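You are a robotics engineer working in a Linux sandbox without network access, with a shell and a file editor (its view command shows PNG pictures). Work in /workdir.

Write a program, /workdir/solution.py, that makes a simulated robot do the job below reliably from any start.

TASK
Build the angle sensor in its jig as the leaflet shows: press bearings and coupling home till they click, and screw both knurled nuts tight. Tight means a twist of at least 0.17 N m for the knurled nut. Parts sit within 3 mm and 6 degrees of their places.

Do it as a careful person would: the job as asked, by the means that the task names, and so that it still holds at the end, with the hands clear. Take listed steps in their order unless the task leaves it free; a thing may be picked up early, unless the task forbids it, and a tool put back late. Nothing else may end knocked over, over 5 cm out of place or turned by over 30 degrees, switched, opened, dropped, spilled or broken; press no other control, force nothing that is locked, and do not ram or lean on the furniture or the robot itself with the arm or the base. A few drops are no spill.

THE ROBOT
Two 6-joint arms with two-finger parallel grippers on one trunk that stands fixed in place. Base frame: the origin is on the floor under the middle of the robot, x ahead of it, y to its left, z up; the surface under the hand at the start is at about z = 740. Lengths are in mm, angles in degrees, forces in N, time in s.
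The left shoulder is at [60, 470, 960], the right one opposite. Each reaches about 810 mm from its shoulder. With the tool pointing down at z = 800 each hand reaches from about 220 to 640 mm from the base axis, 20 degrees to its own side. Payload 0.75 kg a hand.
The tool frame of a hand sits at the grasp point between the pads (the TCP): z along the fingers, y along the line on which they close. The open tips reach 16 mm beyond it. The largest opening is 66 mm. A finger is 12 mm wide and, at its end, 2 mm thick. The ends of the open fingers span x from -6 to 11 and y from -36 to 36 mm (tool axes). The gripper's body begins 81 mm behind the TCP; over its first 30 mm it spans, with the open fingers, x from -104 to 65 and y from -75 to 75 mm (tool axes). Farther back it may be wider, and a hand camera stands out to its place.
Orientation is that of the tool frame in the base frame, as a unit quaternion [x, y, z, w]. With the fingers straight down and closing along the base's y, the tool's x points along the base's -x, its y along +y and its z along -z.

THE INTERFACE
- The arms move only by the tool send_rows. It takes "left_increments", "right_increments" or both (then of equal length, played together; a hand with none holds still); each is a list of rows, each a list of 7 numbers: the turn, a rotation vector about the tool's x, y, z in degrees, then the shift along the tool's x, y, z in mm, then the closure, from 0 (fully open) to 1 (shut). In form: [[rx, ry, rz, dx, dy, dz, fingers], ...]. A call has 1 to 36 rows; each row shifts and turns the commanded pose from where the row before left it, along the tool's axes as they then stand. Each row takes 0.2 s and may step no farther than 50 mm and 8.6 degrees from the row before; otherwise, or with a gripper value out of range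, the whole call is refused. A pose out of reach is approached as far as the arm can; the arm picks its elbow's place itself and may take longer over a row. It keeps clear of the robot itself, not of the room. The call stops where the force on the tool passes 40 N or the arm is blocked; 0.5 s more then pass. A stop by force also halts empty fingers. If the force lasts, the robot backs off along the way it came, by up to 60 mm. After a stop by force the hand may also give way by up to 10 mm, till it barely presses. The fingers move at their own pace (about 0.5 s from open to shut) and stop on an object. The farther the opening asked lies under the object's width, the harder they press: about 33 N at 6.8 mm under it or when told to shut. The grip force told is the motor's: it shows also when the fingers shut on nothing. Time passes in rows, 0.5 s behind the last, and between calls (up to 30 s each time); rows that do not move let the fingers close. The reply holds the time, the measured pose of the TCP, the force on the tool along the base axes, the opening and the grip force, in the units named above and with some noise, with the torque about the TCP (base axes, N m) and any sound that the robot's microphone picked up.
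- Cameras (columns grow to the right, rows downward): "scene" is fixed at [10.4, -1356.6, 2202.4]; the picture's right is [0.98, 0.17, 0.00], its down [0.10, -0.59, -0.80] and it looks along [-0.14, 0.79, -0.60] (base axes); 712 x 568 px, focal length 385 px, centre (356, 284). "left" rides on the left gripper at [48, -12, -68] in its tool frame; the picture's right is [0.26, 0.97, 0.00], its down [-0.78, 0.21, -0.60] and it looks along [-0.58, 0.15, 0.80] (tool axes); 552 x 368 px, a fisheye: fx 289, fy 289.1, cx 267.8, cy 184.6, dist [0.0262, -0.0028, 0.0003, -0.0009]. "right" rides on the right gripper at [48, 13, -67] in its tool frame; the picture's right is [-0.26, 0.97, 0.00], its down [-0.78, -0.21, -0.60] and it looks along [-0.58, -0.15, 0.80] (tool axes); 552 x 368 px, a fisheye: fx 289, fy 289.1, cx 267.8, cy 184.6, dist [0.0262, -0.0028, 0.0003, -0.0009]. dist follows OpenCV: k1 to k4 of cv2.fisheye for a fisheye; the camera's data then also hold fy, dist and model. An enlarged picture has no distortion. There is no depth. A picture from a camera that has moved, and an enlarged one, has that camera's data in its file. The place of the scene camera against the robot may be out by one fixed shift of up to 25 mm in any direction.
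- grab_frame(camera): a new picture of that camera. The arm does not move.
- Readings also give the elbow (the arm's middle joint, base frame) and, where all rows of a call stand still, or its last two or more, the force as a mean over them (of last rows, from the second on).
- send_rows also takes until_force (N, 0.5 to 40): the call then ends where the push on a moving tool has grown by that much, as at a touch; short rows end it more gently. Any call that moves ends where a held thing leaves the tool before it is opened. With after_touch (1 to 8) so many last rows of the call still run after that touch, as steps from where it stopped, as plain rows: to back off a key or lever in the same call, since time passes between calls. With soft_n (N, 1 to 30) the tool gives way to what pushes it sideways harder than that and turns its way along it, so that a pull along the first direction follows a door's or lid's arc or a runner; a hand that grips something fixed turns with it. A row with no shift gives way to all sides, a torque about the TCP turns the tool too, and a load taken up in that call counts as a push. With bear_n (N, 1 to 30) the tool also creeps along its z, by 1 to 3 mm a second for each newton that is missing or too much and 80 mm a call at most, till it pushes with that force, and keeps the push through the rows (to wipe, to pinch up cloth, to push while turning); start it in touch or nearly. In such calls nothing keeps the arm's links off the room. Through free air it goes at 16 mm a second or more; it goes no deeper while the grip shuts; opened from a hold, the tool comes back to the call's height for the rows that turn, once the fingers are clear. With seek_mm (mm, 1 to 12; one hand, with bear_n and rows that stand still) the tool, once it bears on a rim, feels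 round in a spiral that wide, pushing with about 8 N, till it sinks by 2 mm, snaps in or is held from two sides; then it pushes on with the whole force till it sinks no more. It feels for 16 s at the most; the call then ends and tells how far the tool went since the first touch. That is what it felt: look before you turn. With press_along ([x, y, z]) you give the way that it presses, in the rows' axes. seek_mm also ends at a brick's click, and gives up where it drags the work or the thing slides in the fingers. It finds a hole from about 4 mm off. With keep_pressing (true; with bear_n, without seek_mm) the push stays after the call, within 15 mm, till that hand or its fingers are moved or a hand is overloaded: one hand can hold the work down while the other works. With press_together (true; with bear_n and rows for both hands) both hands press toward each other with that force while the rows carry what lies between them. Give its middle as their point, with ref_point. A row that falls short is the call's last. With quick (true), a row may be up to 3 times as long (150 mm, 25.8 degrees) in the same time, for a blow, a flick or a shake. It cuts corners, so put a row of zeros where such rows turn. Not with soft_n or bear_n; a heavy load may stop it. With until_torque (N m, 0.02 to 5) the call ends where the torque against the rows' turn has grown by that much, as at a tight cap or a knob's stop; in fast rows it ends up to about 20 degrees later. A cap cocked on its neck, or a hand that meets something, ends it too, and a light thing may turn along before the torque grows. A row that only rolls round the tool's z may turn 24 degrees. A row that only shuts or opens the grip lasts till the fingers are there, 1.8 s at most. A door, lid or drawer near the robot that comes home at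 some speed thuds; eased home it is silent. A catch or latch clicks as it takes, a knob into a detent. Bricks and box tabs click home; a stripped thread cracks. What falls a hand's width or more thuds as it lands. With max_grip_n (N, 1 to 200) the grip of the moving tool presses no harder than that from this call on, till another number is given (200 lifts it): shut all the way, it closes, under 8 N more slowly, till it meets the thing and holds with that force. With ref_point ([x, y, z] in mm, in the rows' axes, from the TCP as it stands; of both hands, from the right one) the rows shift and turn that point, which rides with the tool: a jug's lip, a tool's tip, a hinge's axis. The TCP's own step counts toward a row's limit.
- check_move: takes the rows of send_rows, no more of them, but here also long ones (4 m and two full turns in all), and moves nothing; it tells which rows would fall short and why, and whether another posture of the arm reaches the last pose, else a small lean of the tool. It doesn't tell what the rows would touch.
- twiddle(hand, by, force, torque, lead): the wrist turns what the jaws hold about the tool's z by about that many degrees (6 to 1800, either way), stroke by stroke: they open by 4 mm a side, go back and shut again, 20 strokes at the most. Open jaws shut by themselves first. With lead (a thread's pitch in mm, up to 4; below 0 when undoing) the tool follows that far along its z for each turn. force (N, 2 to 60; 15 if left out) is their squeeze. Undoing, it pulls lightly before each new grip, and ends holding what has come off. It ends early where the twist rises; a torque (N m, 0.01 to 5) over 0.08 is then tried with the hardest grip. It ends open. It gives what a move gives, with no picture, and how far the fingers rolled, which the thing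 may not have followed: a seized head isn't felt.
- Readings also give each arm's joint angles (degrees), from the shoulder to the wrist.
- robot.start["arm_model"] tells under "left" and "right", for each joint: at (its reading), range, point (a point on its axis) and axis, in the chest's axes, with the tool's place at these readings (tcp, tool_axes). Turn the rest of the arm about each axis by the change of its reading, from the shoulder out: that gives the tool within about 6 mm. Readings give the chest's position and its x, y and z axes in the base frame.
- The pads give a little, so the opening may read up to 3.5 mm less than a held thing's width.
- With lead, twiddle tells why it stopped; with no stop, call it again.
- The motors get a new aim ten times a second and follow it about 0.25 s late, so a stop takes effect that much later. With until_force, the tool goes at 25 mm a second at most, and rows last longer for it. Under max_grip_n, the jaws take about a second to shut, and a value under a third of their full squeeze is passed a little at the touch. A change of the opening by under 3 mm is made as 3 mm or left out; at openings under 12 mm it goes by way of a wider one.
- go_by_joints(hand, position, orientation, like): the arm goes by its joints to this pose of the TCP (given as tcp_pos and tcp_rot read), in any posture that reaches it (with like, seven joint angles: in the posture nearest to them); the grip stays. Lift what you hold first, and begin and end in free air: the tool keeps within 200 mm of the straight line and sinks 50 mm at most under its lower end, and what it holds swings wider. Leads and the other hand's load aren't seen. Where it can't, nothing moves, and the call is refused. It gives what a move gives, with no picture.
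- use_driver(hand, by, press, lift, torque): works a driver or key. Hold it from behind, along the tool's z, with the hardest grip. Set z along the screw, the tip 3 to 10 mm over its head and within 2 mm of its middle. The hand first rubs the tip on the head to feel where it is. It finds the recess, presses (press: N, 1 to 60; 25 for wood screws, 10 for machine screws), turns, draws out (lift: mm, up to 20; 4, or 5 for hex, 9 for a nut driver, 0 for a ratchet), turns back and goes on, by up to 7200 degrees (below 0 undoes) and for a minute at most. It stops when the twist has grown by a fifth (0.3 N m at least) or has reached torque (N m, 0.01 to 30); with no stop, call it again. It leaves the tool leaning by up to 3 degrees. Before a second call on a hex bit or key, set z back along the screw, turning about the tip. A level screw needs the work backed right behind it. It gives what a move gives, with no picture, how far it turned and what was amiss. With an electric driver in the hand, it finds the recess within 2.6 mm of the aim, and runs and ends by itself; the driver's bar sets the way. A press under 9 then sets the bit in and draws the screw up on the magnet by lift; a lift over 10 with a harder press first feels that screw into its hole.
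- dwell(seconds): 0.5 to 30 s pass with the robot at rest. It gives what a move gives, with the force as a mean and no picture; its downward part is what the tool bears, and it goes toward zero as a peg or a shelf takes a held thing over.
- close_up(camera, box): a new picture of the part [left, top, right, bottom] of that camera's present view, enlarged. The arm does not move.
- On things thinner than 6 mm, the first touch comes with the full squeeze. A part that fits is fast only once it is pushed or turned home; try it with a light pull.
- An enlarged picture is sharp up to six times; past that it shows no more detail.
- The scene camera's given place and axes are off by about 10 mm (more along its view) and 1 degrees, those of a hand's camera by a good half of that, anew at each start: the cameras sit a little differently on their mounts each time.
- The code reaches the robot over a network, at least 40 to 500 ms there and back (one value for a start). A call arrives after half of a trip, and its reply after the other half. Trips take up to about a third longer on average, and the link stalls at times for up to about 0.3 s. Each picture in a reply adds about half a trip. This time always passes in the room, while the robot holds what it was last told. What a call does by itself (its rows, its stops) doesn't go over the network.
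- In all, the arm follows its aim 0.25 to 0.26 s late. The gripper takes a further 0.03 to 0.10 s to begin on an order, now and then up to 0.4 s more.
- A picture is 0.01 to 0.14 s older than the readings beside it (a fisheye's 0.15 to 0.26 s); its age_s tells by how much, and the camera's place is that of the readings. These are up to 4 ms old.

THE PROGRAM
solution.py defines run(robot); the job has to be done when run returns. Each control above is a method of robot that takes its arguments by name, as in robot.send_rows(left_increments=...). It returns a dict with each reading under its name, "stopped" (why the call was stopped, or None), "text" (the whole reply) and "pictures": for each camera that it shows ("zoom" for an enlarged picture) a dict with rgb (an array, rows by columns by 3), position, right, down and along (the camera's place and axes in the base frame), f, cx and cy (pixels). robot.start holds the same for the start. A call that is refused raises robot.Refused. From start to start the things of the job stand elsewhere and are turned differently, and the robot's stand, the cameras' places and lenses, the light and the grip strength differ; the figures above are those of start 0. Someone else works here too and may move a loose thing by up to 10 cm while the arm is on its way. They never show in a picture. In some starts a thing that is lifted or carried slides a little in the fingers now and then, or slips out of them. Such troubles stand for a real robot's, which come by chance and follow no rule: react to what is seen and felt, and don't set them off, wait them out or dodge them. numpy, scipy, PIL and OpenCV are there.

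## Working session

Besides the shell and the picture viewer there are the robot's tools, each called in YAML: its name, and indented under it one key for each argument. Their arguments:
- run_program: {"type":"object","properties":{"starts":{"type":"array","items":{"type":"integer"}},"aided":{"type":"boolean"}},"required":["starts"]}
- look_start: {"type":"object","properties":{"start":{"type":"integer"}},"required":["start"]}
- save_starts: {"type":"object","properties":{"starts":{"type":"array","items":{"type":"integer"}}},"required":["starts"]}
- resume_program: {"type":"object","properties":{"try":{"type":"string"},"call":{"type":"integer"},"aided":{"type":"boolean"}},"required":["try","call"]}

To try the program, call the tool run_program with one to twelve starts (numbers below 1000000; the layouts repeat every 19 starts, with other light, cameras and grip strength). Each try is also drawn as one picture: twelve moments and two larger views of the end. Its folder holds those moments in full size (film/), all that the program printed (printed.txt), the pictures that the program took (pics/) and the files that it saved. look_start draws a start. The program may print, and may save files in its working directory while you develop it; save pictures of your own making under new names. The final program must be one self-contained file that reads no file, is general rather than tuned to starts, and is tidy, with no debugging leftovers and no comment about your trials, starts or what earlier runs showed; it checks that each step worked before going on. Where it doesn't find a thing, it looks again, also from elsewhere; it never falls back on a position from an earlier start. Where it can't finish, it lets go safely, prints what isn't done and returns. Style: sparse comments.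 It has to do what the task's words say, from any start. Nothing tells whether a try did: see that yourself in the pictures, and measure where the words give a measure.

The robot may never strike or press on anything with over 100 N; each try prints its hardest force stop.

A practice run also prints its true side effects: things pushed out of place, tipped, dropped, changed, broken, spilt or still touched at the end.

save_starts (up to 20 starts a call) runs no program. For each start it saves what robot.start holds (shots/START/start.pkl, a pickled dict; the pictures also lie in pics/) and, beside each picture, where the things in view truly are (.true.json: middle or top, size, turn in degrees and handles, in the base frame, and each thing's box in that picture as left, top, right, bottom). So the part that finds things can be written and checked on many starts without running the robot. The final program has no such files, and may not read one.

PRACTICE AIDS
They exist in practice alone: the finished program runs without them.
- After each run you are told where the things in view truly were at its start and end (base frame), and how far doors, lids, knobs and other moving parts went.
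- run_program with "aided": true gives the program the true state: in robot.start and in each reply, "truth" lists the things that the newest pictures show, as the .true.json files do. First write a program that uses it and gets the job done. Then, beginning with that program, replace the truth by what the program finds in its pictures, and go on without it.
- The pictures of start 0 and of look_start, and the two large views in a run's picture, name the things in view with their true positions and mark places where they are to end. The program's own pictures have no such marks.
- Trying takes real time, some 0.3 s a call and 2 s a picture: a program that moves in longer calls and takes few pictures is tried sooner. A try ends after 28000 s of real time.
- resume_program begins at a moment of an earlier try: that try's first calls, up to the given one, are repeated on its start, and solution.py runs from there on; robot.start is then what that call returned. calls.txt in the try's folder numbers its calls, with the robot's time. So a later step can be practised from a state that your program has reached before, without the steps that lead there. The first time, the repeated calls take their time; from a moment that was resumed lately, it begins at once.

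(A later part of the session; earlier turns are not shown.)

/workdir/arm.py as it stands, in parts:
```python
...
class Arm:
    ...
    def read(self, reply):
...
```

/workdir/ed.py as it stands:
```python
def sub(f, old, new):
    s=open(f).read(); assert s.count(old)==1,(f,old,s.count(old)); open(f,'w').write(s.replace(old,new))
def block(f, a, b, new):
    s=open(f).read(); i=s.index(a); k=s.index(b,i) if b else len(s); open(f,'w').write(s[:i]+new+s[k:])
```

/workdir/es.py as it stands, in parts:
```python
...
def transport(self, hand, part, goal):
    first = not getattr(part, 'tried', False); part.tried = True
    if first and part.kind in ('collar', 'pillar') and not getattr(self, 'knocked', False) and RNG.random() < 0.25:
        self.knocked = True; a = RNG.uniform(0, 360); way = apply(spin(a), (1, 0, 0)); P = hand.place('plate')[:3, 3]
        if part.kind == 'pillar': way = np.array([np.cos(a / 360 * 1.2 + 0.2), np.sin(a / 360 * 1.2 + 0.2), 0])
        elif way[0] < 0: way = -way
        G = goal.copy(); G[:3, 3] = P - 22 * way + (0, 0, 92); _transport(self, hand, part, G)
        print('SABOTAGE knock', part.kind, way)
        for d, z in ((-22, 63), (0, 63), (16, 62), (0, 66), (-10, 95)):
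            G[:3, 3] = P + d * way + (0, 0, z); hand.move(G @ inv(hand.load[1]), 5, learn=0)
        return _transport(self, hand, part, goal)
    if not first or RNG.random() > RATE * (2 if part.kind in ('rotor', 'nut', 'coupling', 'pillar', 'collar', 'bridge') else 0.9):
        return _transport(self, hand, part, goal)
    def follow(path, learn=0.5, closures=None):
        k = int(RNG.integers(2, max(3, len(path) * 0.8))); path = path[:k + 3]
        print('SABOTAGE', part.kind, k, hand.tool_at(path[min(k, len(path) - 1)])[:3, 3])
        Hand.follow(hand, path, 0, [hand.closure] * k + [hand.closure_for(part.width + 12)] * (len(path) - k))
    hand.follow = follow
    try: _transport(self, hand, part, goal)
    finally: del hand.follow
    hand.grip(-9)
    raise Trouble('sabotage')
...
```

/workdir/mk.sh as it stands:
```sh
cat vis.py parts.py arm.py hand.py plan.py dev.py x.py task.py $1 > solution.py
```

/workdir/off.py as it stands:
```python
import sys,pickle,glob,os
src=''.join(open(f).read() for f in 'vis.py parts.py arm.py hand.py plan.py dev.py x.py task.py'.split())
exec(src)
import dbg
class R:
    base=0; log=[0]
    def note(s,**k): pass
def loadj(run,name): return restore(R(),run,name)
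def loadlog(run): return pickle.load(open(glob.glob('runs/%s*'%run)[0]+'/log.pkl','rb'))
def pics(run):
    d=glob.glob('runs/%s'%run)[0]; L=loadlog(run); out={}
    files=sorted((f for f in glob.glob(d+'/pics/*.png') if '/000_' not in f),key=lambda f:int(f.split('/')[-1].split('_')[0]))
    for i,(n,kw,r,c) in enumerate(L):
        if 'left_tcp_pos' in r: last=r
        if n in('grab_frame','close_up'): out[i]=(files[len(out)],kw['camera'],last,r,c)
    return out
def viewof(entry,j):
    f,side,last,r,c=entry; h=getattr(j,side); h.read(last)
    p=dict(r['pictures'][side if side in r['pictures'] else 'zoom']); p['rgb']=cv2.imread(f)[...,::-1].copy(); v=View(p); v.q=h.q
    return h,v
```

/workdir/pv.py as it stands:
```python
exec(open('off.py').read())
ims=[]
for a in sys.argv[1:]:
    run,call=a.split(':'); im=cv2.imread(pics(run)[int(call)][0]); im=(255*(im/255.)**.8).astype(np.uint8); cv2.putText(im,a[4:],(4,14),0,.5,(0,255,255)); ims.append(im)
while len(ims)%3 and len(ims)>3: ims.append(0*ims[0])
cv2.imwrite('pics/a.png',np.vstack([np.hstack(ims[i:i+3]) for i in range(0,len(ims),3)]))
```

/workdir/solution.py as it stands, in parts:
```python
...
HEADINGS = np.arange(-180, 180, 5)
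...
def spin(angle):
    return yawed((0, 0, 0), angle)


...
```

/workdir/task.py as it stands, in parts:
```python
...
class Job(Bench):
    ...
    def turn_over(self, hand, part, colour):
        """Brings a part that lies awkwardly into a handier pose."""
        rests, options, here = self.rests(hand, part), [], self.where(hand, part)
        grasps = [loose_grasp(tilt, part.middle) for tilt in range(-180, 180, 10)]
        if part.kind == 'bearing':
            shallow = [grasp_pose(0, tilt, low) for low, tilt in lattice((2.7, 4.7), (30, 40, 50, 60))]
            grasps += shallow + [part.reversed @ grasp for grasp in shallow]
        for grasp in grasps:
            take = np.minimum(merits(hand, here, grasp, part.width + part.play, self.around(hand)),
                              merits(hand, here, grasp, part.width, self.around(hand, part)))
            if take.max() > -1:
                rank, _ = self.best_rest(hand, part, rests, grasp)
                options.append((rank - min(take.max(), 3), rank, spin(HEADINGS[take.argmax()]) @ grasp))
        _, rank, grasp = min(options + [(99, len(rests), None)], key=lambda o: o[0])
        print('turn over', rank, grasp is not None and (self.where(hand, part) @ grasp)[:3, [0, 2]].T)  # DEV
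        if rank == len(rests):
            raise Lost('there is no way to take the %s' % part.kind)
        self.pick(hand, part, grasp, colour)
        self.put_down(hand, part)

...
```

View /workdir/pics/a.png

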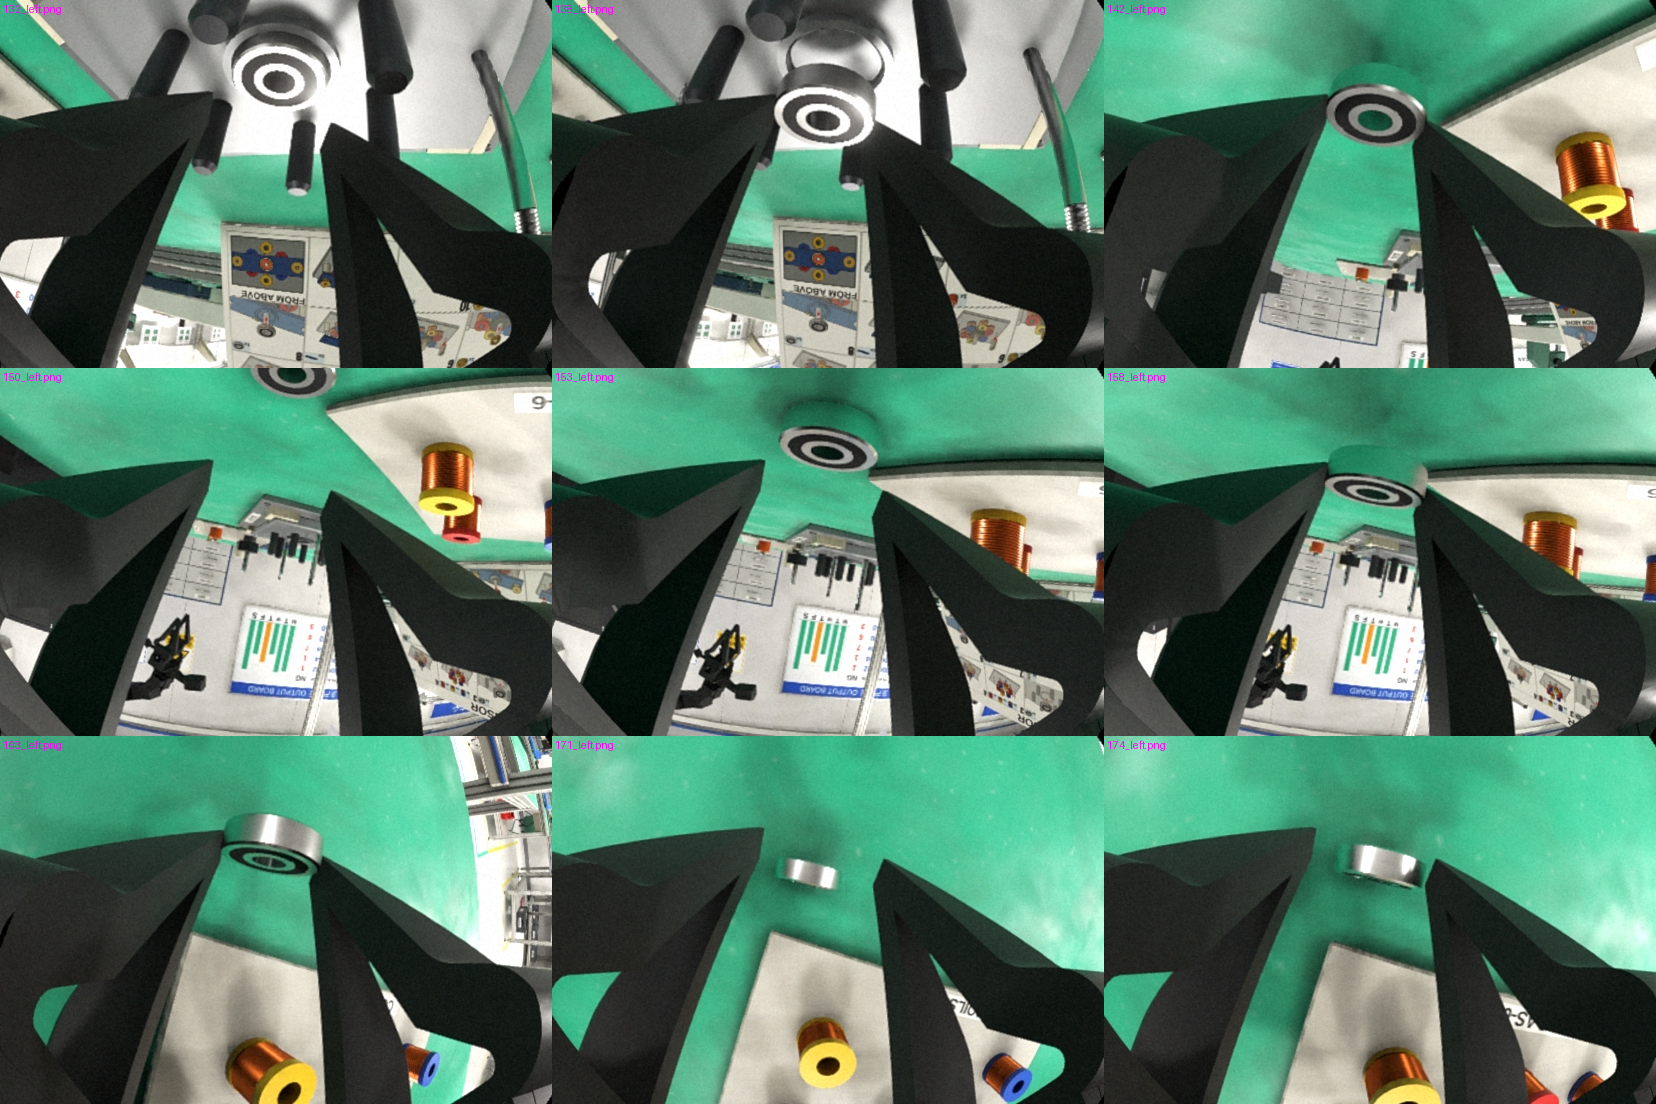

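```bash
cd /workdir && python3 - <<'E'
from ed import *
sub('task.py',"""                options.append((rank - min(take.max(), 3), rank, spin(HEADINGS[take.argmax()]) @ grasp))
""","""                cost = rank + 2 * (rank > 0) - min(take.max(), 3)
                options.append((cost, rank, spin(HEADINGS[take.argmax()]) @ grasp))
""")
block('es.py',"    if first and part.kind in ('collar', 'pillar') and not","    if not first or RNG","")
E
sh mk.sh es.py; python3 -m py_compile solution.py
```

```text
(no output)
```

run_program:
  starts: [12,13,14,15,16,17,18,19,21,22,26,30]
  aided: true

```text
start 12: the program ran to its end; ended at 1551 s after 801 calls; force stops 0; side effects: none; picture: runs/051_start12/film.png
truly, at the start (base frame, mm): red coil middle [452.0, 240.0, 759.0], turned -86.0 degrees; yellow coil middle [509.0, 312.0, 759.0], turned -86.0 degrees; blue coil middle [447.0, 307.0, 759.0], turned -86.0 degrees; red coil middle [518.0, 176.0, 759.0], turned -86.0 degrees; yellow coil middle [456.0, 172.0, 759.0], turned -86.0 degrees; blue coil middle [514.0, 244.0, 759.0], turned -86.0 degrees; sensor rotor middle [630.0, -209.0, 784.0], turned -96.0 degrees; brass collar middle [555.0, -252.0, 751.0], turned -96.0 degrees; bearing bridge middle [692.0, -286.0, 752.0], turned -96.0 degrees; white pillar middle [619.0, -308.0, 767.0], turned -96.0 degrees; white pillar middle [614.0, -363.0, 767.0], turned -96.0 degrees; ball bearing middle [575.0, 288.0, 750.0], turned -86.0 degrees; knurled nut middle [550.0, -303.0, 753.0], turned -96.0 degrees; ball bearing middle [580.0, 208.0, 750.0], turned -86.0 degrees; knurled nut middle [544.0, -359.0, 753.0], turned -96.0 degrees; shaft coupling middle [561.0, -194.0, 759.0],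 turned -96.0 degrees
truly, at the end (base frame, mm): red coil middle [558.0, -31.0, 773.0], turned -10.0 degrees; yellow coil middle [504.0, 0.0, 773.0], turned -25.0 degrees; blue coil middle [522.0, -31.0, 773.0], turned -10.0 degrees; red coil middle [522.0, 31.0, 773.0], turned -136.0 degrees; blue coil middle [559.0, 32.0, 773.0], turned 170.0 degrees; sensor rotor middle [541.0, 0.0, 797.0], turned 33.0 degrees; bearing bridge middle [541.0, 0.0, 808.0], turned -90.0 degrees; white pillar middle [541.0, -64.0, 781.0], turned -130.0 degrees; white pillar middle [540.0, 64.0, 781.0], turned -25.0 degrees; knurled nut middle [540.0, -64.0, 823.0], turned -122.0 degrees; ball bearing middle [541.0, 0.0, 815.0], turned -141.0 degrees; knurled nut middle [540.0, 64.0, 823.0], turned -25.0 degrees; shaft coupling middle [541.0, 0.0, 835.0], turned 156.0 degrees; coil holder middle [510.0, 243.0, 743.0], turned -86.0 degrees; rotor parts holder middle [617.0, -278.0, 748.0], turned -96.0 degrees; stator plate middle [540.0, 0.0, 784.0], turned -90.0 degrees
calls 801 real 2588 cpu 520

start 13: the program ran to its end; ended at 2265 s after 472 calls; force stops 0; side effects: none; picture: runs/051_start13/film.png
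truly, at the start (base frame, mm): red coil middle [537.0, 301.0, 759.0], turned -95.0 degrees; yellow coil middle [605.0, 363.0, 759.0], turned -95.0 degrees; red coil middle [593.0, 228.0, 759.0], turned -95.0 degrees; yellow coil middle [531.0, 233.0, 759.0], turned -95.0 degrees; blue coil middle [599.0, 296.0, 759.0], turned -95.0 degrees; sensor rotor middle [515.0, -202.0, 784.0], turned -86.0 degrees; brass collar middle [449.0, -256.0, 751.0], turned -86.0 degrees; bearing bridge middle [590.0, -267.0, 752.0], turned -86.0 degrees; white pillar middle [522.0, -301.0, 767.0], turned -86.0 degrees; white pillar middle [525.0, -356.0, 767.0], turned -86.0 degrees; ball bearing middle [667.0, 330.0, 750.0], turned -95.0 degrees; knurled nut middle [452.0, -308.0, 753.0], turned -86.0 degrees; ball bearing middle [659.0, 250.0, 750.0], turned -95.0 degrees; knurled nut middle [456.0, -364.0, 753.0], turned -86.0 degrees; shaft coupling middle [445.0, -198.0, 759.0], turned -86.0 degrees; rotor parts holder middle [515.0, -272.0, 748.0], turned -86.0 degrees
truly, at the end (base frame, mm): yellow coil middle [605.0, 363.0, 759.0], turned -95.0 degrees; red coil middle [593.0, 228.0, 759.0], turned -95.0 degrees; yellow coil middle [531.0, 233.0, 759.0], turned -95.0 degrees; blue coil middle [599.0, 296.0, 759.0], turned -95.0 degrees; sensor rotor middle [515.0, -202.0, 784.0], turned -86.0 degrees; brass collar middle [449.0, -256.0, 751.0], turned -86.0 degrees; bearing bridge middle [590.0, -267.0, 752.0], turned -86.0 degrees; white pillar middle [522.0, -301.0, 767.0], turned -86.0 degrees; white pillar middle [525.0, -356.0, 767.0], turned -86.0 degrees; ball bearing middle [649.0, 226.0, 755.0], turned -91.0 degrees; knurled nut middle [452.0, -308.0, 753.0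], turned -86.0 degrees; ball bearing middle [659.0, 250.0, 750.0], turned -95.0 degrees; knurled nut middle [456.0, -364.0, 753.0], turned -86.0 degrees; shaft coupling middle [445.0, -198.0, 759.0], turned -86.0 degrees; rotor parts holder middle [515.0, -272.0, 748.0], turned -86.0 degrees; coil holder middle [595.0, 296.0, 743.0], turned -95.0 degrees
calls 472 real 3956 cpu 1611

start 14: the program ran to its end; ended at 690 s after 373 calls; force stops 0; side effects: none; picture: runs/051_start14/film.png
truly, at the start (base frame, mm): red coil middle [437.0, 288.0, 759.0], turned -76.0 degrees; yellow coil middle [482.0, 369.0, 759.0], turned -76.0 degrees; blue coil middle [421.0, 354.0, 759.0], turned -76.0 degrees; red coil middle [513.0, 237.0, 759.0], turned -76.0 degrees; yellow coil middle [453.0, 222.0, 759.0], turned -76.0 degrees; blue coil middle [498.0, 303.0, 759.0], turned -76.0 degrees; sensor rotor middle [634.0, -201.0, 784.0], turned -103.0 degrees; brass collar middle [555.0, -234.0, 751.0], turned -103.0 degrees; bearing bridge middle [687.0, -284.0, 752.0], turned -103.0 degrees; white pillar middle [612.0, -298.0, 767.0], turned -103.0 degrees; white pillar middle [600.0, -352.0, 767.0], turned -103.0 degrees; knurled nut middle [544.0, -285.0, 753.0], turned -103.0 degrees; ball bearing middle [569.0, 279.0, 750.0], turned -76.0 degrees; knurled nut middle [531.0, -339.0, 753.0], turned -103.0 degrees; shaft coupling middle [568.0, -177.0, 759.0], turned -103.0 degrees; stator plate middle [540.0, 0.0, 784.0], turned -90.0 degrees
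truly, at the end (base frame, mm): red coil middle [558.0, -32.0, 773.0], turned -16.0 degrees; yellow coil middle [505.0, -1.0, 773.0], turned -5.0 degrees; blue coil middle [522.0, -31.0, 773.0], turned -41.0 degrees; red coil middle [522.0, 31.0, 773.0], turned -121.0 degrees; yellow coil middle [576.0, -1.0, 773.0], turned -16.0 degrees; blue coil middle [559.0, 31.0, 773.0], turned 176.0 degrees; brass collar middle [540.0, 0.0, 796.0], turned -65.0 degrees; bearing bridge middle [687.0, -284.0, 752.0], turned -103.0 degrees; white pillar middle [612.0, -298.0, 767.0], turned -103.0 degrees; white pillar middle [578.0, -54.0, 767.0], turned -83.0 degrees; ball bearing middle [540.0, 0.0, 765.0], turned -42.0 degrees; knurled nut middle [543.0, -285.0, 753.0], turned -103.0 degrees; knurled nut middle [531.0, -339.0, 753.0], turned -103.0 degrees; shaft coupling middle [568.0, -177.0, 759.0], turned -103.0 degrees; coil holder middle [494.0, 302.0, 743.0], turned -77.0 degrees; rotor parts holder middle [614.0, -268.0, 748.0], turned -103.0 degrees
calls 373 real 897 cpu 116

start 15: the program ran to its end; ended at 142 s after 54 calls; force stops 0; side effects: none; picture: runs/051_start15/film.png
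truly, at the start (base frame, mm): red coil middle [502.0, 273.0, 759.0], turned -93.0 degrees; blue coil middle [505.0, 341.0, 759.0], turned -93.0 degrees; red coil middle [560.0, 202.0, 759.0], turned -93.0 degrees; yellow coil middle [498.0, 205.0, 759.0], turned -93.0 degrees; blue coil middle [564.0, 270.0, 759.0], turned -93.0 degrees; sensor rotor middle [551.0, -240.0, 784.0], turned -84.0 degrees; brass collar middle [486.0, -297.0, 751.0], turned -84.0 degrees; bearing bridge middle [628.0, -302.0, 752.0], turned -84.0 degrees; white pillar middle [561.0, -339.0, 767.0], turned -84.0 degrees; white pillar middle [567.0, -394.0, 767.0], turned -84.0 degrees; ball bearing middle [629.0, 307.0, 750.0], turned -93.0 degrees; knurled nut middle [492.0, -349.0, 753.0], turned -84.0 degrees; ball bearing middle [626.0, 227.0, 750.0], turned -93.0 degrees; knurled nut middle [498.0, -404.0, 753.0], turned -84.0 degrees; shaft coupling middle [480.0, -239.0, 759.0], turned -84.0 degrees; stator plate middle [540.0, 0.0, 784.0], turned -90.0 degrees
truly, at the end (base frame, mm): red coil middle [502.0, 273.0, 759.0], turned -93.0 degrees; yellow coil middle [567.0, 338.0, 759.0], turned -93.0 degrees; blue coil middle [505.0, 341.0, 759.0], turned -93.0 degrees; red coil middle [560.0, 202.0, 759.0], turned -93.0 degrees; yellow coil middle [498.0, 205.0, 759.0], turned -93.0 degrees; blue coil middle [564.0, 270.0, 759.0], turned -93.0 degrees; sensor rotor middle [551.0, -240.0, 784.0], turned -84.0 degrees; brass collar middle [486.0, -297.0, 751.0], turned -84.0 degrees; bearing bridge middle [628.0, -302.0, 752.0], turned -84.0 degrees; white pillar middle [561.0, -339.0, 767.0], turned -84.0 degrees; white pillar middle [567.0, -394.0, 767.0], turned -84.0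 degrees; ball bearing middle [620.0, 119.0, 744.0], turned -117.0 degrees; knurled nut middle [492.0, -349.0, 753.0], turned -84.0 degrees; ball bearing middle [626.0, 227.0, 750.0], turned -93.0 degrees; knurled nut middle [498.0, -404.0, 753.0], turned -84.0 degrees; shaft coupling middle [480.0, -239.0, 759.0], turned -84.0 degrees
calls 54 real 251 cpu 49

start 16: the program ran to its end; ended at 1641 s after 766 calls; force stops 2, the hardest at 41 N; side effects: none; picture: runs/051_start16/film.png
truly, at the start (base frame, mm): red coil middle [571.0, 253.0, 759.0], turned -77.0 degrees; yellow coil middle [616.0, 333.0, 759.0], turned -77.0 degrees; blue coil middle [556.0, 320.0, 759.0], turned -77.0 degrees; yellow coil middle [586.0, 187.0, 759.0], turned -77.0 degrees; sensor rotor middle [508.0, -206.0, 784.0], turned -118.0 degrees; brass collar middle [423.0, -217.0, 751.0], turned -118.0 degrees; bearing bridge middle [537.0, -301.0, 752.0], turned -118.0 degrees; white pillar middle [461.0, -294.0, 767.0], turned -118.0 degrees; white pillar middle [435.0, -343.0, 767.0], turned -118.0 degrees; ball bearing middle [685.0, 320.0, 750.0], turned -77.0 degrees; knurled nut middle [398.0, -263.0, 753.0], turned -118.0 degrees; knurled nut middle [372.0, -312.0, 753.0], turned -118.0 degrees; shaft coupling middle [450.0, -166.0, 759.0], turned -118.0 degrees; rotor parts holder middle [470.0, -265.0, 748.0], turned -118.0 degrees; stator plate middle [540.0, 0.0, 784.0], turned -90.0 degrees
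truly, at the end (base frame, mm): red coil middle [558.0, -31.0, 773.0], turned -46.0 degrees; blue coil middle [522.0, -30.0, 773.0], turned -80.0 degrees; red coil middle [523.0, 32.0, 773.0], turned -90.0 degrees; yellow coil middle [505.0, 0.0, 773.0], turned -40.0 degrees; blue coil middle [559.0, 32.0, 773.0], turned -174.0 degrees; sensor rotor middle [541.0, 1.0, 797.0], turned -37.0 degrees; bearing bridge middle [541.0, 1.0, 808.0], turned -90.0 degrees; white pillar middle [540.0, -63.0, 781.0], turned -1.0 degrees; white pillar middle [540.0, 65.0, 781.0], turned -23.0 degrees; knurled nut middle [520.0, -112.0, 751.0], turned 75.0 degrees; ball bearing middle [541.0, 1.0, 815.0], turned -130.0 degrees; rotor parts holder middle [470.0, -265.0, 748.0], turned -118.0 degrees; coil holder middle [627.0, 266.0, 743.0], turned -77.0 degrees; stator plate middle [540.0, 0.0, 784.0], turned -90.0 degrees
calls 766 real 2803 cpu 600

start 17: the program ran to its end; ended at 1329 s after 664 calls; force stops 0; side effects: none; picture: runs/051_start17/film.png
truly, at the start (base frame, mm): red coil middle [492.0, 291.0, 759.0], turned -63.0 degrees; yellow coil middle [517.0, 379.0, 759.0], turned -63.0 degrees; blue coil middle [461.0, 351.0, 759.0], turned -63.0 degrees; red coil middle [578.0, 258.0, 759.0], turned -63.0 degrees; yellow coil middle [523.0, 230.0, 759.0], turned -63.0 degrees; blue coil middle [547.0, 319.0, 759.0], turned -63.0 degrees; sensor rotor middle [566.0, -259.0, 784.0], turned -91.0 degrees; brass collar middle [494.0, -307.0, 751.0], turned -91.0 degrees; bearing bridge middle [634.0, -330.0, 752.0], turned -91.0 degrees; white pillar middle [563.0, -359.0, 767.0], turned -91.0 degrees; white pillar middle [562.0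, -414.0, 767.0], turned -91.0 degrees; ball bearing middle [586.0, 383.0, 750.0], turned -63.0 degrees; knurled nut middle [493.0, -359.0, 753.0], turned -91.0 degrees; ball bearing middle [622.0, 312.0, 750.0], turned -63.0 degrees; knurled nut middle [492.0, -415.0, 753.0], turned -91.0 degrees; shaft coupling middle [496.0, -249.0, 759.0], turned -91.0 degrees
truly, at the end (base frame, mm): red coil middle [558.0, -31.0, 773.0], turned -16.0 degrees; blue coil middle [521.0, -31.0, 773.0], turned 4.0 degrees; red coil middle [522.0, 31.0, 773.0], turned -119.0 degrees; yellow coil middle [503.0, 0.0, 773.0], turned -5.0 degrees; blue coil middle [558.0, 31.0, 773.0], turned -70.0 degrees; sensor rotor middle [540.0, 0.0, 797.0], turned -105.0 degrees; bearing bridge middle [540.0, -1.0, 808.0], turned -90.0 degrees; white pillar middle [539.0, -64.0, 781.0], turned -56.0 degrees; white pillar middle [540.0, 64.0, 781.0], turned -108.0 degrees; knurled nut middle [540.0, -64.0, 823.0], turned -61.0 degrees; ball bearing middle [540.0, -1.0, 815.0], turned -31.0 degrees; knurled nut middle [540.0, 64.0, 823.0], turned -100.0 degrees; shaft coupling middle [540.0, 0.0, 835.0], turned -35.0 degrees; coil holder middle [544.0, 317.0, 743.0], turned -63.0 degrees; rotor parts holder middle [558.0, -329.0, 748.0], turned -91.0 degrees; stator plate middle [540.0, 0.0, 784.0], turned -90.0 degrees
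calls 664 real 1771 cpu 217

start 18: the program ran to its end; ended at 1657 s after 762 calls; force stops 0; side effects: none; picture: runs/051_start18/film.png
truly, at the start (base frame, mm): red coil middle [425.0, 251.0, 759.0], turned -64.0 degrees; blue coil middle [395.0, 312.0, 759.0], turned -64.0 degrees; red coil middle [510.0, 217.0, 759.0], turned -64.0 degrees; yellow coil middle [455.0, 190.0, 759.0], turned -64.0 degrees; blue coil middle [480.0, 278.0, 759.0], turned -64.0 degrees; sensor rotor middle [477.0, -236.0, 784.0], turned -90.0 degrees; brass collar middle [406.0, -286.0, 751.0], turned -90.0 degrees; bearing bridge middle [546.0, -307.0, 752.0], turned -90.0 degrees; white pillar middle [476.0, -336.0, 767.0], turned -90.0 degrees; white pillar middle [476.0, -391.0, 767.0], turned -90.0 degrees; knurled nut middle [406.0, -338.0, 753.0], turned -90.0 degrees; ball bearing middle [555.0, 271.0, 750.0], turned -64.0 degrees; knurled nut middle [406.0, -394.0, 753.0], turned -90.0 degrees; shaft coupling middle [407.0, -228.0, 759.0], turned -90.0 degrees; rotor parts holder middle [471.0, -306.0, 748.0], turned -90.0 degrees; stator plate middle [540.0, 0.0, 784.0], turned -90.0 degrees
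truly, at the end (base frame, mm): red coil middle [558.0, -30.0, 773.0], turned -135.0 degrees; yellow coil middle [504.0, 0.0, 773.0], turned 27.0 degrees; blue coil middle [522.0, -31.0, 773.0], turned -2.0 degrees; red coil middle [523.0, 31.0, 773.0], turned -16.0 degrees; blue coil middle [559.0, 31.0, 773.0], turned -51.0 degrees; sensor rotor middle [540.0, 1.0, 797.0], turned -55.0 degrees; brass collar middle [541.0, 0.0, 796.0], turned -140.0 degrees; bearing bridge middle [541.0, 1.0, 808.0], turned -90.0 degrees; white pillar middle [540.0, -63.0, 781.0], turned 164.0 degrees; white pillar middle [540.0, 64.0, 781.0], turned -112.0 degrees; knurled nut middle [540.0, 64.0, 823.0], turned 62.0 degrees; ball bearing middle [541.0, 1.0, 815.0], turned -150.0 degrees; knurled nut middle [406.0, -265.0, 753.0], turned 173.0 degrees; rotor parts holder middle [471.0, -306.0, 748.0], turned -91.0 degrees; coil holder middle [477.0, 276.0, 743.0], turned -64.0 degrees; stator plate middle [540.0, 0.0, 784.0], turned -90.0 degrees
calls 762 real 3316 cpu 835

start 19: the program ran to its end; ended at 1056 s after 558 calls; force stops 0; side effects: none; picture: runs/051_start19/film.png
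truly, at the start (base frame, mm): red coil middle [402.0, 259.0, 759.0], turned -60.0 degrees; yellow coil middle [421.0, 349.0, 759.0], turned -60.0 degrees; blue coil middle [368.0, 318.0, 759.0], turned -60.0 degrees; red coil middle [490.0, 232.0, 759.0], turned -60.0 degrees; yellow coil middle [437.0, 201.0, 759.0], turned -60.0 degrees; blue coil middle [456.0, 291.0, 759.0], turned -60.0 degrees; sensor rotor middle [543.0, -230.0, 784.0], turned -68.0 degrees; brass collar middle [497.0, -303.0, 751.0], turned -68.0 degrees; bearing bridge middle [635.0, -268.0, 752.0], turned -68.0 degrees; white pillar middle [581.0, -323.0, 767.0], turned -68.0 degrees; white pillar middle [602.0, -373.0, 767.0], turned -68.0 degrees; ball bearing middle [491.0, 357.0, 750.0], turned -60.0 degrees; knurled nut middle [517.0, -351.0, 753.0], turned -68.0 degrees; ball bearing middle [531.0, 289.0, 750.0], turned -60.0 degrees; knurled nut middle [539.0, -403.0, 753.0], turned -68.0 degrees; shaft coupling middle [475.0, -249.0, 759.0], turned -68.0 degrees
truly, at the end (base frame, mm): red coil middle [558.0, -31.0, 773.0], turned -164.0 degrees; yellow coil middle [504.0, 0.0, 773.0], turned 41.0 degrees; blue coil middle [522.0, -30.0, 773.0], turned -175.0 degrees; red coil middle [523.0, 31.0, 773.0], turned -5.0 degrees; yellow coil middle [577.0, 0.0, 773.0], turned -120.0 degrees; blue coil middle [559.0, 32.0, 773.0], turned -82.0 degrees; sensor rotor middle [541.0, 1.0, 797.0], turned -12.0 degrees; brass collar middle [541.0, 0.0, 796.0], turned -20.0 degrees; bearing bridge middle [667.0, -50.0, 746.0], turned -117.0 degrees; white pillar middle [540.0, 65.0, 781.0], turned 14.0 degrees; white pillar middle [541.0, -64.0, 781.0], turned 177.0 degrees; ball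 bearing middle [540.0, 0.0, 765.0], turned 11.0 degrees; knurled nut middle [517.0, -351.0, 753.0], turned -68.0 degrees; ball bearing middle [531.0, 291.0, 750.0], turned -59.0 degrees; knurled nut middle [538.0, -403.0, 753.0], turned -68.0 degrees; shaft coupling middle [475.0, -249.0, 759.0], turned -68.0 degrees
calls 558 real 1767 cpu 315

start 21: the program ran to its end; ended at 1774 s after 389 calls; force stops 0; side effects: rs rotor is still touched; picture: runs/051_start21/film.png
truly, at the start (base frame, mm): red coil middle [522.0, 279.0, 759.0], turned -87.0 degrees; yellow coil middle [581.0, 350.0, 759.0], turned -87.0 degrees; blue coil middle [519.0, 347.0, 759.0], turned -87.0 degrees; red coil middle [588.0, 214.0, 759.0], turned -87.0 degrees; yellow coil middle [526.0, 211.0, 759.0], turned -87.0 degrees; blue coil middle [584.0, 282.0, 759.0], turned -87.0 degrees; sensor rotor middle [485.0, -217.0, 784.0], turned -76.0 degrees; brass collar middle [430.0, -283.0, 751.0], turned -76.0 degrees; bearing bridge middle [570.0, -268.0, 752.0], turned -76.0 degrees; white pillar middle [510.0, -314.0, 767.0], turned -76.0 degrees; white pillar middle [523.0, -368.0, 767.0], turned -76.0 degrees; ball bearing middle [646.0, 325.0, 750.0], turned -87.0 degrees; knurled nut middle [442.0, -333.0, 753.0], turned -76.0 degrees; ball bearing middle [650.0, 246.0, 750.0], turned -87.0 degrees; knurled nut middle [456.0, -387.0, 753.0], turned -76.0 degrees; shaft coupling middle [416.0, -226.0, 759.0], turned -76.0 degrees
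truly, at the end (base frame, mm): red coil middle [557.0, -31.0, 773.0], turned -150.0 degrees; yellow coil middle [504.0, 1.0, 773.0], turned -140.0 degrees; blue coil middle [523.0, -31.0, 773.0], turned -59.0 degrees; red coil middle [522.0, 31.0, 773.0], turned -65.0 degrees; yellow coil middle [576.0, 0.0, 773.0], turned -140.0 degrees; blue coil middle [557.0, 32.0, 773.0], turned 176.0 degrees; sensor rotor middle [185.0, 7.0, 760.0], turned -24.0 degrees; brass collar middle [430.0, -283.0, 751.0], turned -76.0 degrees; bearing bridge middle [570.0, -268.0, 752.0], turned -76.0 degrees; white pillar middle [510.0, -314.0, 767.0], turned -76.0 degrees; white pillar middle [523.0, -368.0, 767.0], turned -76.0 degrees; ball bearing middle [540.0, 0.0, 765.0], turned -125.0 degrees; knurled nut middle [442.0, -333.0, 753.0], turned -76.0 degrees; ball bearing middle [650.0, 245.0, 750.0], turned -87.0 degrees; knurled nut middle [456.0, -387.0, 753.0], turned -76.0 degrees; shaft coupling middle [416.0, -226.0, 759.0], turned -76.0 degrees
calls 389 real 5410 cpu 3021

start 22: the program ran to its end; ended at 1121 s after 669 calls; force stops 0; side effects: none; picture: runs/051_start22/film.png
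truly, at the start (base frame, mm): red coil middle [553.0, 330.0, 759.0], turned -123.0 degrees; yellow coil middle [642.0, 353.0, 759.0], turned -123.0 degrees; red coil middle [568.0, 239.0, 759.0], turned -123.0 degrees; yellow coil middle [516.0, 273.0, 759.0], turned -123.0 degrees; blue coil middle [605.0, 296.0, 759.0], turned -123.0 degrees; sensor rotor middle [503.0, -208.0, 784.0], turned -90.0 degrees; brass collar middle [433.0, -257.0, 751.0], turned -90.0 degrees; bearing bridge middle [572.0, -278.0, 752.0], turned -90.0 degrees; white pillar middle [502.0, -308.0, 767.0], turned -90.0 degrees; white pillar middle [502.0, -363.0, 767.0], turned -90.0 degrees; ball bearing middle [681.0, 295.0, 750.0], turned -123.0 degrees; knurled nut middle [432.0, -309.0, 753.0], turned -90.0 degrees; ball bearing middle [637.0, 228.0, 750.0], turned -123.0 degrees; knurled nut middle [432.0, -365.0, 753.0], turned -90.0 degrees; shaft coupling middle [433.0, -199.0, 759.0], turned -90.0 degrees; rotor parts holder middle [497.0, -277.0, 748.0], turned -90.0 degrees
truly, at the end (base frame, mm): red coil middle [558.0, -31.0, 773.0], turned -92.0 degrees; yellow coil middle [504.0, 0.0, 773.0], turned -171.0 degrees; blue coil middle [522.0, -31.0, 773.0], turned 135.0 degrees; red coil middle [522.0, 32.0, 773.0], turned -90.0 degrees; sensor rotor middle [540.0, 0.0, 797.0], turned -31.0 degrees; bearing bridge middle [540.0, 0.0, 808.0], turned -90.0 degrees; white pillar middle [540.0, -64.0, 781.0], turned 20.0 degrees; white pillar middle [540.0, 64.0, 781.0], turned 117.0 degrees; ball bearing middle [540.0, 0.0, 815.0], turned -102.0 degrees; knurled nut middle [540.0, -64.0, 823.0], turned 41.0 degrees; knurled nut middle [540.0, 64.0, 823.0], turned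 -115.0 degrees; shaft coupling middle [540.0, 0.0, 835.0], turned -35.0 degrees; rotor parts holder middle [497.0, -277.0, 748.0], turned -91.0 degrees; coil holder middle [602.0, 298.0, 743.0], turned -123.0 degrees; stator plate middle [540.0, 0.0, 784.0], turned -90.0 degrees
calls 669 real 1750 cpu 251

start 26: the program ran to its end; ended at 1916 s after 1077 calls; force stops 0; side effects: none; picture: runs/051_start26/film.png
truly, at the start (base frame, mm): red coil middle [540.0, 289.0, 759.0], turned -69.0 degrees; yellow coil middle [574.0, 375.0, 759.0], turned -69.0 degrees; blue coil middle [516.0, 352.0, 759.0], turned -69.0 degrees; red coil middle [623.0, 248.0, 759.0], turned -69.0 degrees; yellow coil middle [565.0, 226.0, 759.0], turned -69.0 degrees; blue coil middle [598.0, 311.0, 759.0], turned -69.0 degrees; sensor rotor middle [485.0, -206.0, 784.0], turned -73.0 degrees; brass collar middle [433.0, -275.0, 751.0], turned -73.0 degrees; bearing bridge middle [573.0, -252.0, 752.0], turned -73.0 degrees; white pillar middle [515.0, -302.0, 767.0], turned -73.0 degrees; white pillar middle [531.0, -354.0, 767.0], turned -73.0 degrees; ball bearing middle [643.0, 372.0, 750.0], turned -69.0 degrees; knurled nut middle [449.0, -324.0, 753.0], turned -73.0 degrees; ball bearing middle [672.0, 297.0, 750.0], turned -69.0 degrees; knurled nut middle [465.0, -378.0, 753.0], turned -73.0 degrees; shaft coupling middle [416.0, -219.0, 759.0], turned -73.0 degrees
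truly, at the end (base frame, mm): red coil middle [559.0, -31.0, 773.0], turned -138.0 degrees; blue coil middle [523.0, -31.0, 773.0], turned -77.0 degrees; red coil middle [523.0, 32.0, 773.0], turned -54.0 degrees; yellow coil middle [504.0, 0.0, 773.0], turned -20.0 degrees; blue coil middle [558.0, 31.0, 773.0], turned -85.0 degrees; sensor rotor middle [541.0, 0.0, 797.0], turned 4.0 degrees; bearing bridge middle [541.0, 0.0, 808.0], turned -90.0 degrees; white pillar middle [541.0, -64.0, 781.0], turned 96.0 degrees; white pillar middle [541.0, 64.0, 781.0], turned -97.0 degrees; ball bearing middle [540.0, 0.0, 765.0], turned -61.0 degrees; knurled nut middle [540.0, -64.0, 823.0], turned 45.0 degrees; ball bearing middle [541.0, 0.0, 815.0], turned 54.0 degrees; knurled nut middle [540.0, 64.0, 823.0], turned -79.0 degrees; shaft coupling middle [541.0, 0.0, 835.0], turned 11.0 degrees; rotor parts holder middle [501.0, -275.0, 748.0], turned -73.0 degrees; coil holder middle [594.0, 310.0, 743.0], turned -69.0 degrees
calls 1077 real 3135 cpu 374

start 30: the program ran to its end; ended at 1483 s after 745 calls; force stops 0; side effects: none; picture: runs/051_start30/film.png
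truly, at the start (base frame, mm): red coil middle [522.0, 326.0, 759.0], turned -98.0 degrees; yellow coil middle [594.0, 384.0, 759.0], turned -98.0 degrees; blue coil middle [532.0, 393.0, 759.0], turned -98.0 degrees; red coil middle [574.0, 249.0, 759.0], turned -98.0 degrees; yellow coil middle [512.0, 258.0, 759.0], turned -98.0 degrees; blue coil middle [584.0, 316.0, 759.0], turned -98.0 degrees; sensor rotor middle [647.0, -213.0, 784.0], turned -102.0 degrees; brass collar middle [568.0, -248.0, 751.0], turned -102.0 degrees; bearing bridge middle [701.0, -296.0, 752.0], turned -102.0 degrees; white pillar middle [626.0, -311.0, 767.0], turned -102.0 degrees; white pillar middle [615.0, -365.0, 767.0], turned -102.0 degrees; ball bearing middle [653.0, 347.0, 750.0], turned -98.0 degrees; knurled nut middle [557.0, -299.0, 753.0], turned -102.0 degrees; ball bearing middle [641.0, 268.0, 750.0], turned -98.0 degrees; knurled nut middle [546.0, -353.0, 753.0], turned -102.0 degrees; shaft coupling middle [580.0, -191.0, 759.0], turned -102.0 degrees
truly, at the end (base frame, mm): red coil middle [557.0, -31.0, 773.0], turned -53.0 degrees; yellow coil middle [504.0, -1.0, 773.0], turned 70.0 degrees; blue coil middle [522.0, -32.0, 773.0], turned -57.0 degrees; red coil middle [522.0, 31.0, 773.0], turned -162.0 degrees; sensor rotor middle [540.0, 0.0, 797.0], turned -12.0 degrees; bearing bridge middle [539.0, 1.0, 808.0], turned -90.0 degrees; white pillar middle [540.0, -64.0, 781.0], turned -108.0 degrees; white pillar middle [540.0, 64.0, 781.0], turned -29.0 degrees; knurled nut middle [540.0, -64.0, 823.0], turned -40.0 degrees; ball bearing middle [539.0, 1.0, 815.0], turned -99.0 degrees; knurled nut middle [540.0, 64.0, 823.0], turned -115.0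 degrees; shaft coupling middle [540.0, 0.0, 835.0], turned -31.0 degrees; coil holder middle [580.0, 317.0, 743.0], turned -98.0 degrees; rotor parts holder middle [628.0, -281.0, 748.0], turned -102.0 degrees; stator plate middle [540.0, 0.0, 784.0], turned -90.0 degrees
calls 745 real 2243 cpu 351
```

```bash
cd /workdir; for s in 12 13 14 15 16 17 18 19 21 22 26 30; do echo "== $s sab $(grep -c SABOTAGE runs/051_start$s/out.txt) $(grep 'LOST\|ALL DONE' runs/051_start$s/out.txt | tr '\n' ';')"; grep -A1 'LOST' runs/051_start$s/out.txt | grep TROUBLE | cut -c1-330; grep 'Once more' runs/051_start$s/out.txt | grep -v sabotage | sed 's/Once more, since //' | cut -c1-60 | sort | uniq -c | sort -rn | head -6; done
```

```text
== 12 sab 8 ALL DONE;
      1 the rotor lay awkwardly
      1 the nut lay awkwardly
      1 the nut is not where it was
      1 the coupling lay awkwardly
      1 the coil is not where it was
      1 stopped in row 6 (left hand): the held thing left the tool; 
== 13 sab 1 LOST first bearing there is no way to take the bearing;
TROUBLE [('bearing', 'loose')] 2259.9 [595.49 155.13 894.39] 66.0 [('bearing bridge', [590.0, -267.0, 752.0], 0, -86.0), ('ball bearing', [649.0, 226.0, 755.0], 20, -91.0), ('ball bearing', [659.0, 250.0, 750.0], 0, -95.0)]
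      4 the bearing is not where it was
== 14 sab 1 LOST pillar there is no way to take the pillar;
TROUBLE [('pillar', 'loose')] 684.9 [476.67 -94.62 903.66] 66.1 [('white pillar', [612.0, -298.0, 767.0], 0, -103.0), ('white pillar', [578.0, -54.0, 767.0], 90, -83.0)]
      1 stopped in row 7 (left hand): the held thing left the tool; 
== 15 sab 1 LOST first bearing there is no way to take the bearing;
TROUBLE [('bearing', 'loose')] 136.7 [626.08 300.04 889.72] 65.5 [('ball bearing', [620.0, 119.0, 744.0], 180, -117.0), ('ball bearing', [626.0, 227.0, 750.0], 0, -93.0)]
== 16 sab 6 LOST nut there is no way to take the nut;ALL DONE;
TROUBLE [('nut', 'loose')] 1351.2 [ 526.6  -143.05  826.83] 45.4 [('knurled nut', [520.0, -112.0, 751.0], 159, 75.0)]
      2 the nut lies otherwise than it seemed
      1 the coupling lay awkwardly
      1 stopped in row 9 (left hand): the held thing left the tool; 
      1 stopped in row 4 (right hand): the force on the tool passed 
      1 stopped in row 4 (left hand): the held thing left the tool; 
      1 stopped in row 2 (right hand): the force on the tool passed 
== 17 sab 4 ALL DONE;
== 18 sab 7 LOST nut there is no way to take the nut;ALL DONE;
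TROUBLE [('nut', 'loose')] 1526.0 [ 438.51 -270.15  893.98] 66.1 [('knurled nut', [540.0, 64.0, 823.0], 0, 62.0), ('knurled nut', [406.0, -265.0, 753.0], 180, 173.0)]
      1 the rotor is not where it was
      1 the nut lies otherwise than it seemed
      1 the nut lay awkwardly
      1 stopped in row 9 (left hand): the held thing left the tool; 
      1 stopped in row 6 (left hand): the held thing left the tool; 
      1 stopped in row 3 (right hand): the held thing left the tool;
== 19 sab 4 LOST bridge there is no way to take the bridge;
TROUBLE [('bridge', 'loose')] 1050.9 [473.96 -74.59 891.22] 65.9 [('bearing bridge', [667.0, -50.0, 746.0], 0, -117.0)]
      1 the collar lies otherwise than it seemed
      1 the collar is not where it was
      1 the coil lay awkwardly
      1 the coil is not where it was
      1 stopped in row 23 (right hand): the held thing left the tool
== 21 sab 1 LOST rotor the rotor cannot be found;
TROUBLE [('rotor', 'missing')] 1768.7 [ 564.5  -187.25  891.74] 65.8 [('sensor rotor', [185.0, 7.0, 760.0], 90, -24.0)]
== 22 sab 4 ALL DONE;
      1 the bearing is not where it was
== 26 sab 8 ALL DONE;
      1 the coupling would not go in
      1 the coil is not where it was
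      1 the bearing would not go in
      1 the bearing lay awkwardly
      1 the bearing has to be taken anew
      1 the bearing has not clicked
== 30 sab 9 ALL DONE;
```

```bash
cd /workdir && for s in 13 14 15 16 18 19; do echo == $s; grep -B7 -A2 'LOST' runs/051_start$s/out.txt | grep 'found\|plan\|turn over\|CHECK\|recount' | cut -c1-200; done; python3 - <<'E'
exec(open('off.py').read())
import re
a=[]
for s in (13,14,15,16,18,19):
    t=open('runs/051_start%d/out.txt'%s).read(); t=t[:t.index('LOST')]
    a.append('051_start%d:%s'%(s,[l for l in t.split('\n') if l.startswith('found')][-1].split()[-1]))
os.system('python3 pv.py '+' '.join(a))
E
```

```text
== 13
found bearing 0.4072445630312593 (array([759.13, 108.49, 758.56]), array([ 0.16,  0.98, -0.1 ])) 469
plan bearing -18.65 [759.13 108.49 758.56] [ 0.62 -0.77 -0.13]
turn over 14 False
CHECKPOINT t470 call 470
== 14
found pillar 0.31370633177407087 (array([555.64, -71.58, 761.34]), array([ 0.01, -0.03,  1.  ])) 367
found pillar 0.553928370104807 (array([561.47, -59.42, 768.44]), array([0.99, 0.12, 0.01])) 370
plan pillar -4.18 [603.18 -54.51 768.74] [ 0.61  0.34 -0.72]
turn over 13 False
CHECKPOINT t371 call 371
== 15
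found bearing 0.3874328887902275 (array([750.31, 290.34, 755.89]), array([0.13, 0.99, 0.  ])) 48
found bearing 0.3936493233411883 (array([751.68, 290.32, 754.64]), array([0.07, 1.  , 0.01])) 51
plan bearing -7.75 [751.68 290.32 754.64] [ 0.58 -0.81 -0.07]
turn over 14 False
CHECKPOINT t52 call 52
== 16
CHECKPOINT t674 call 674
plan nut -8.81 [ 536.68 -127.91  758.37] [0.49 0.33 0.8 ]
turn over 13 [[-0.    0.94  0.34]
CHECKPOINT t675 call 675
== 18
found nut 0.602883231485907 (array([ 418.59, -268.11,  760.05]), array([-0.03, -0.04, -1.  ])) 691
plan nut -7.88 [ 418.59 -268.11  760.05] [-0.36  0.36  0.86]
turn over 13 [[ 0.34 -0.94  0.03]
CHECKPOINT t692 call 692
== 19
found bridge 0.6289750444496347 (array([669.88, -48.66, 737.94]), array([-0.01,  0.  ,  1.  ])) 555
plan bridge -8.62 [669.88 -48.66 737.94] [ 0.68  0.22 -0.7 ]
turn over 1 False
CHECKPOINT t556 call 556
```

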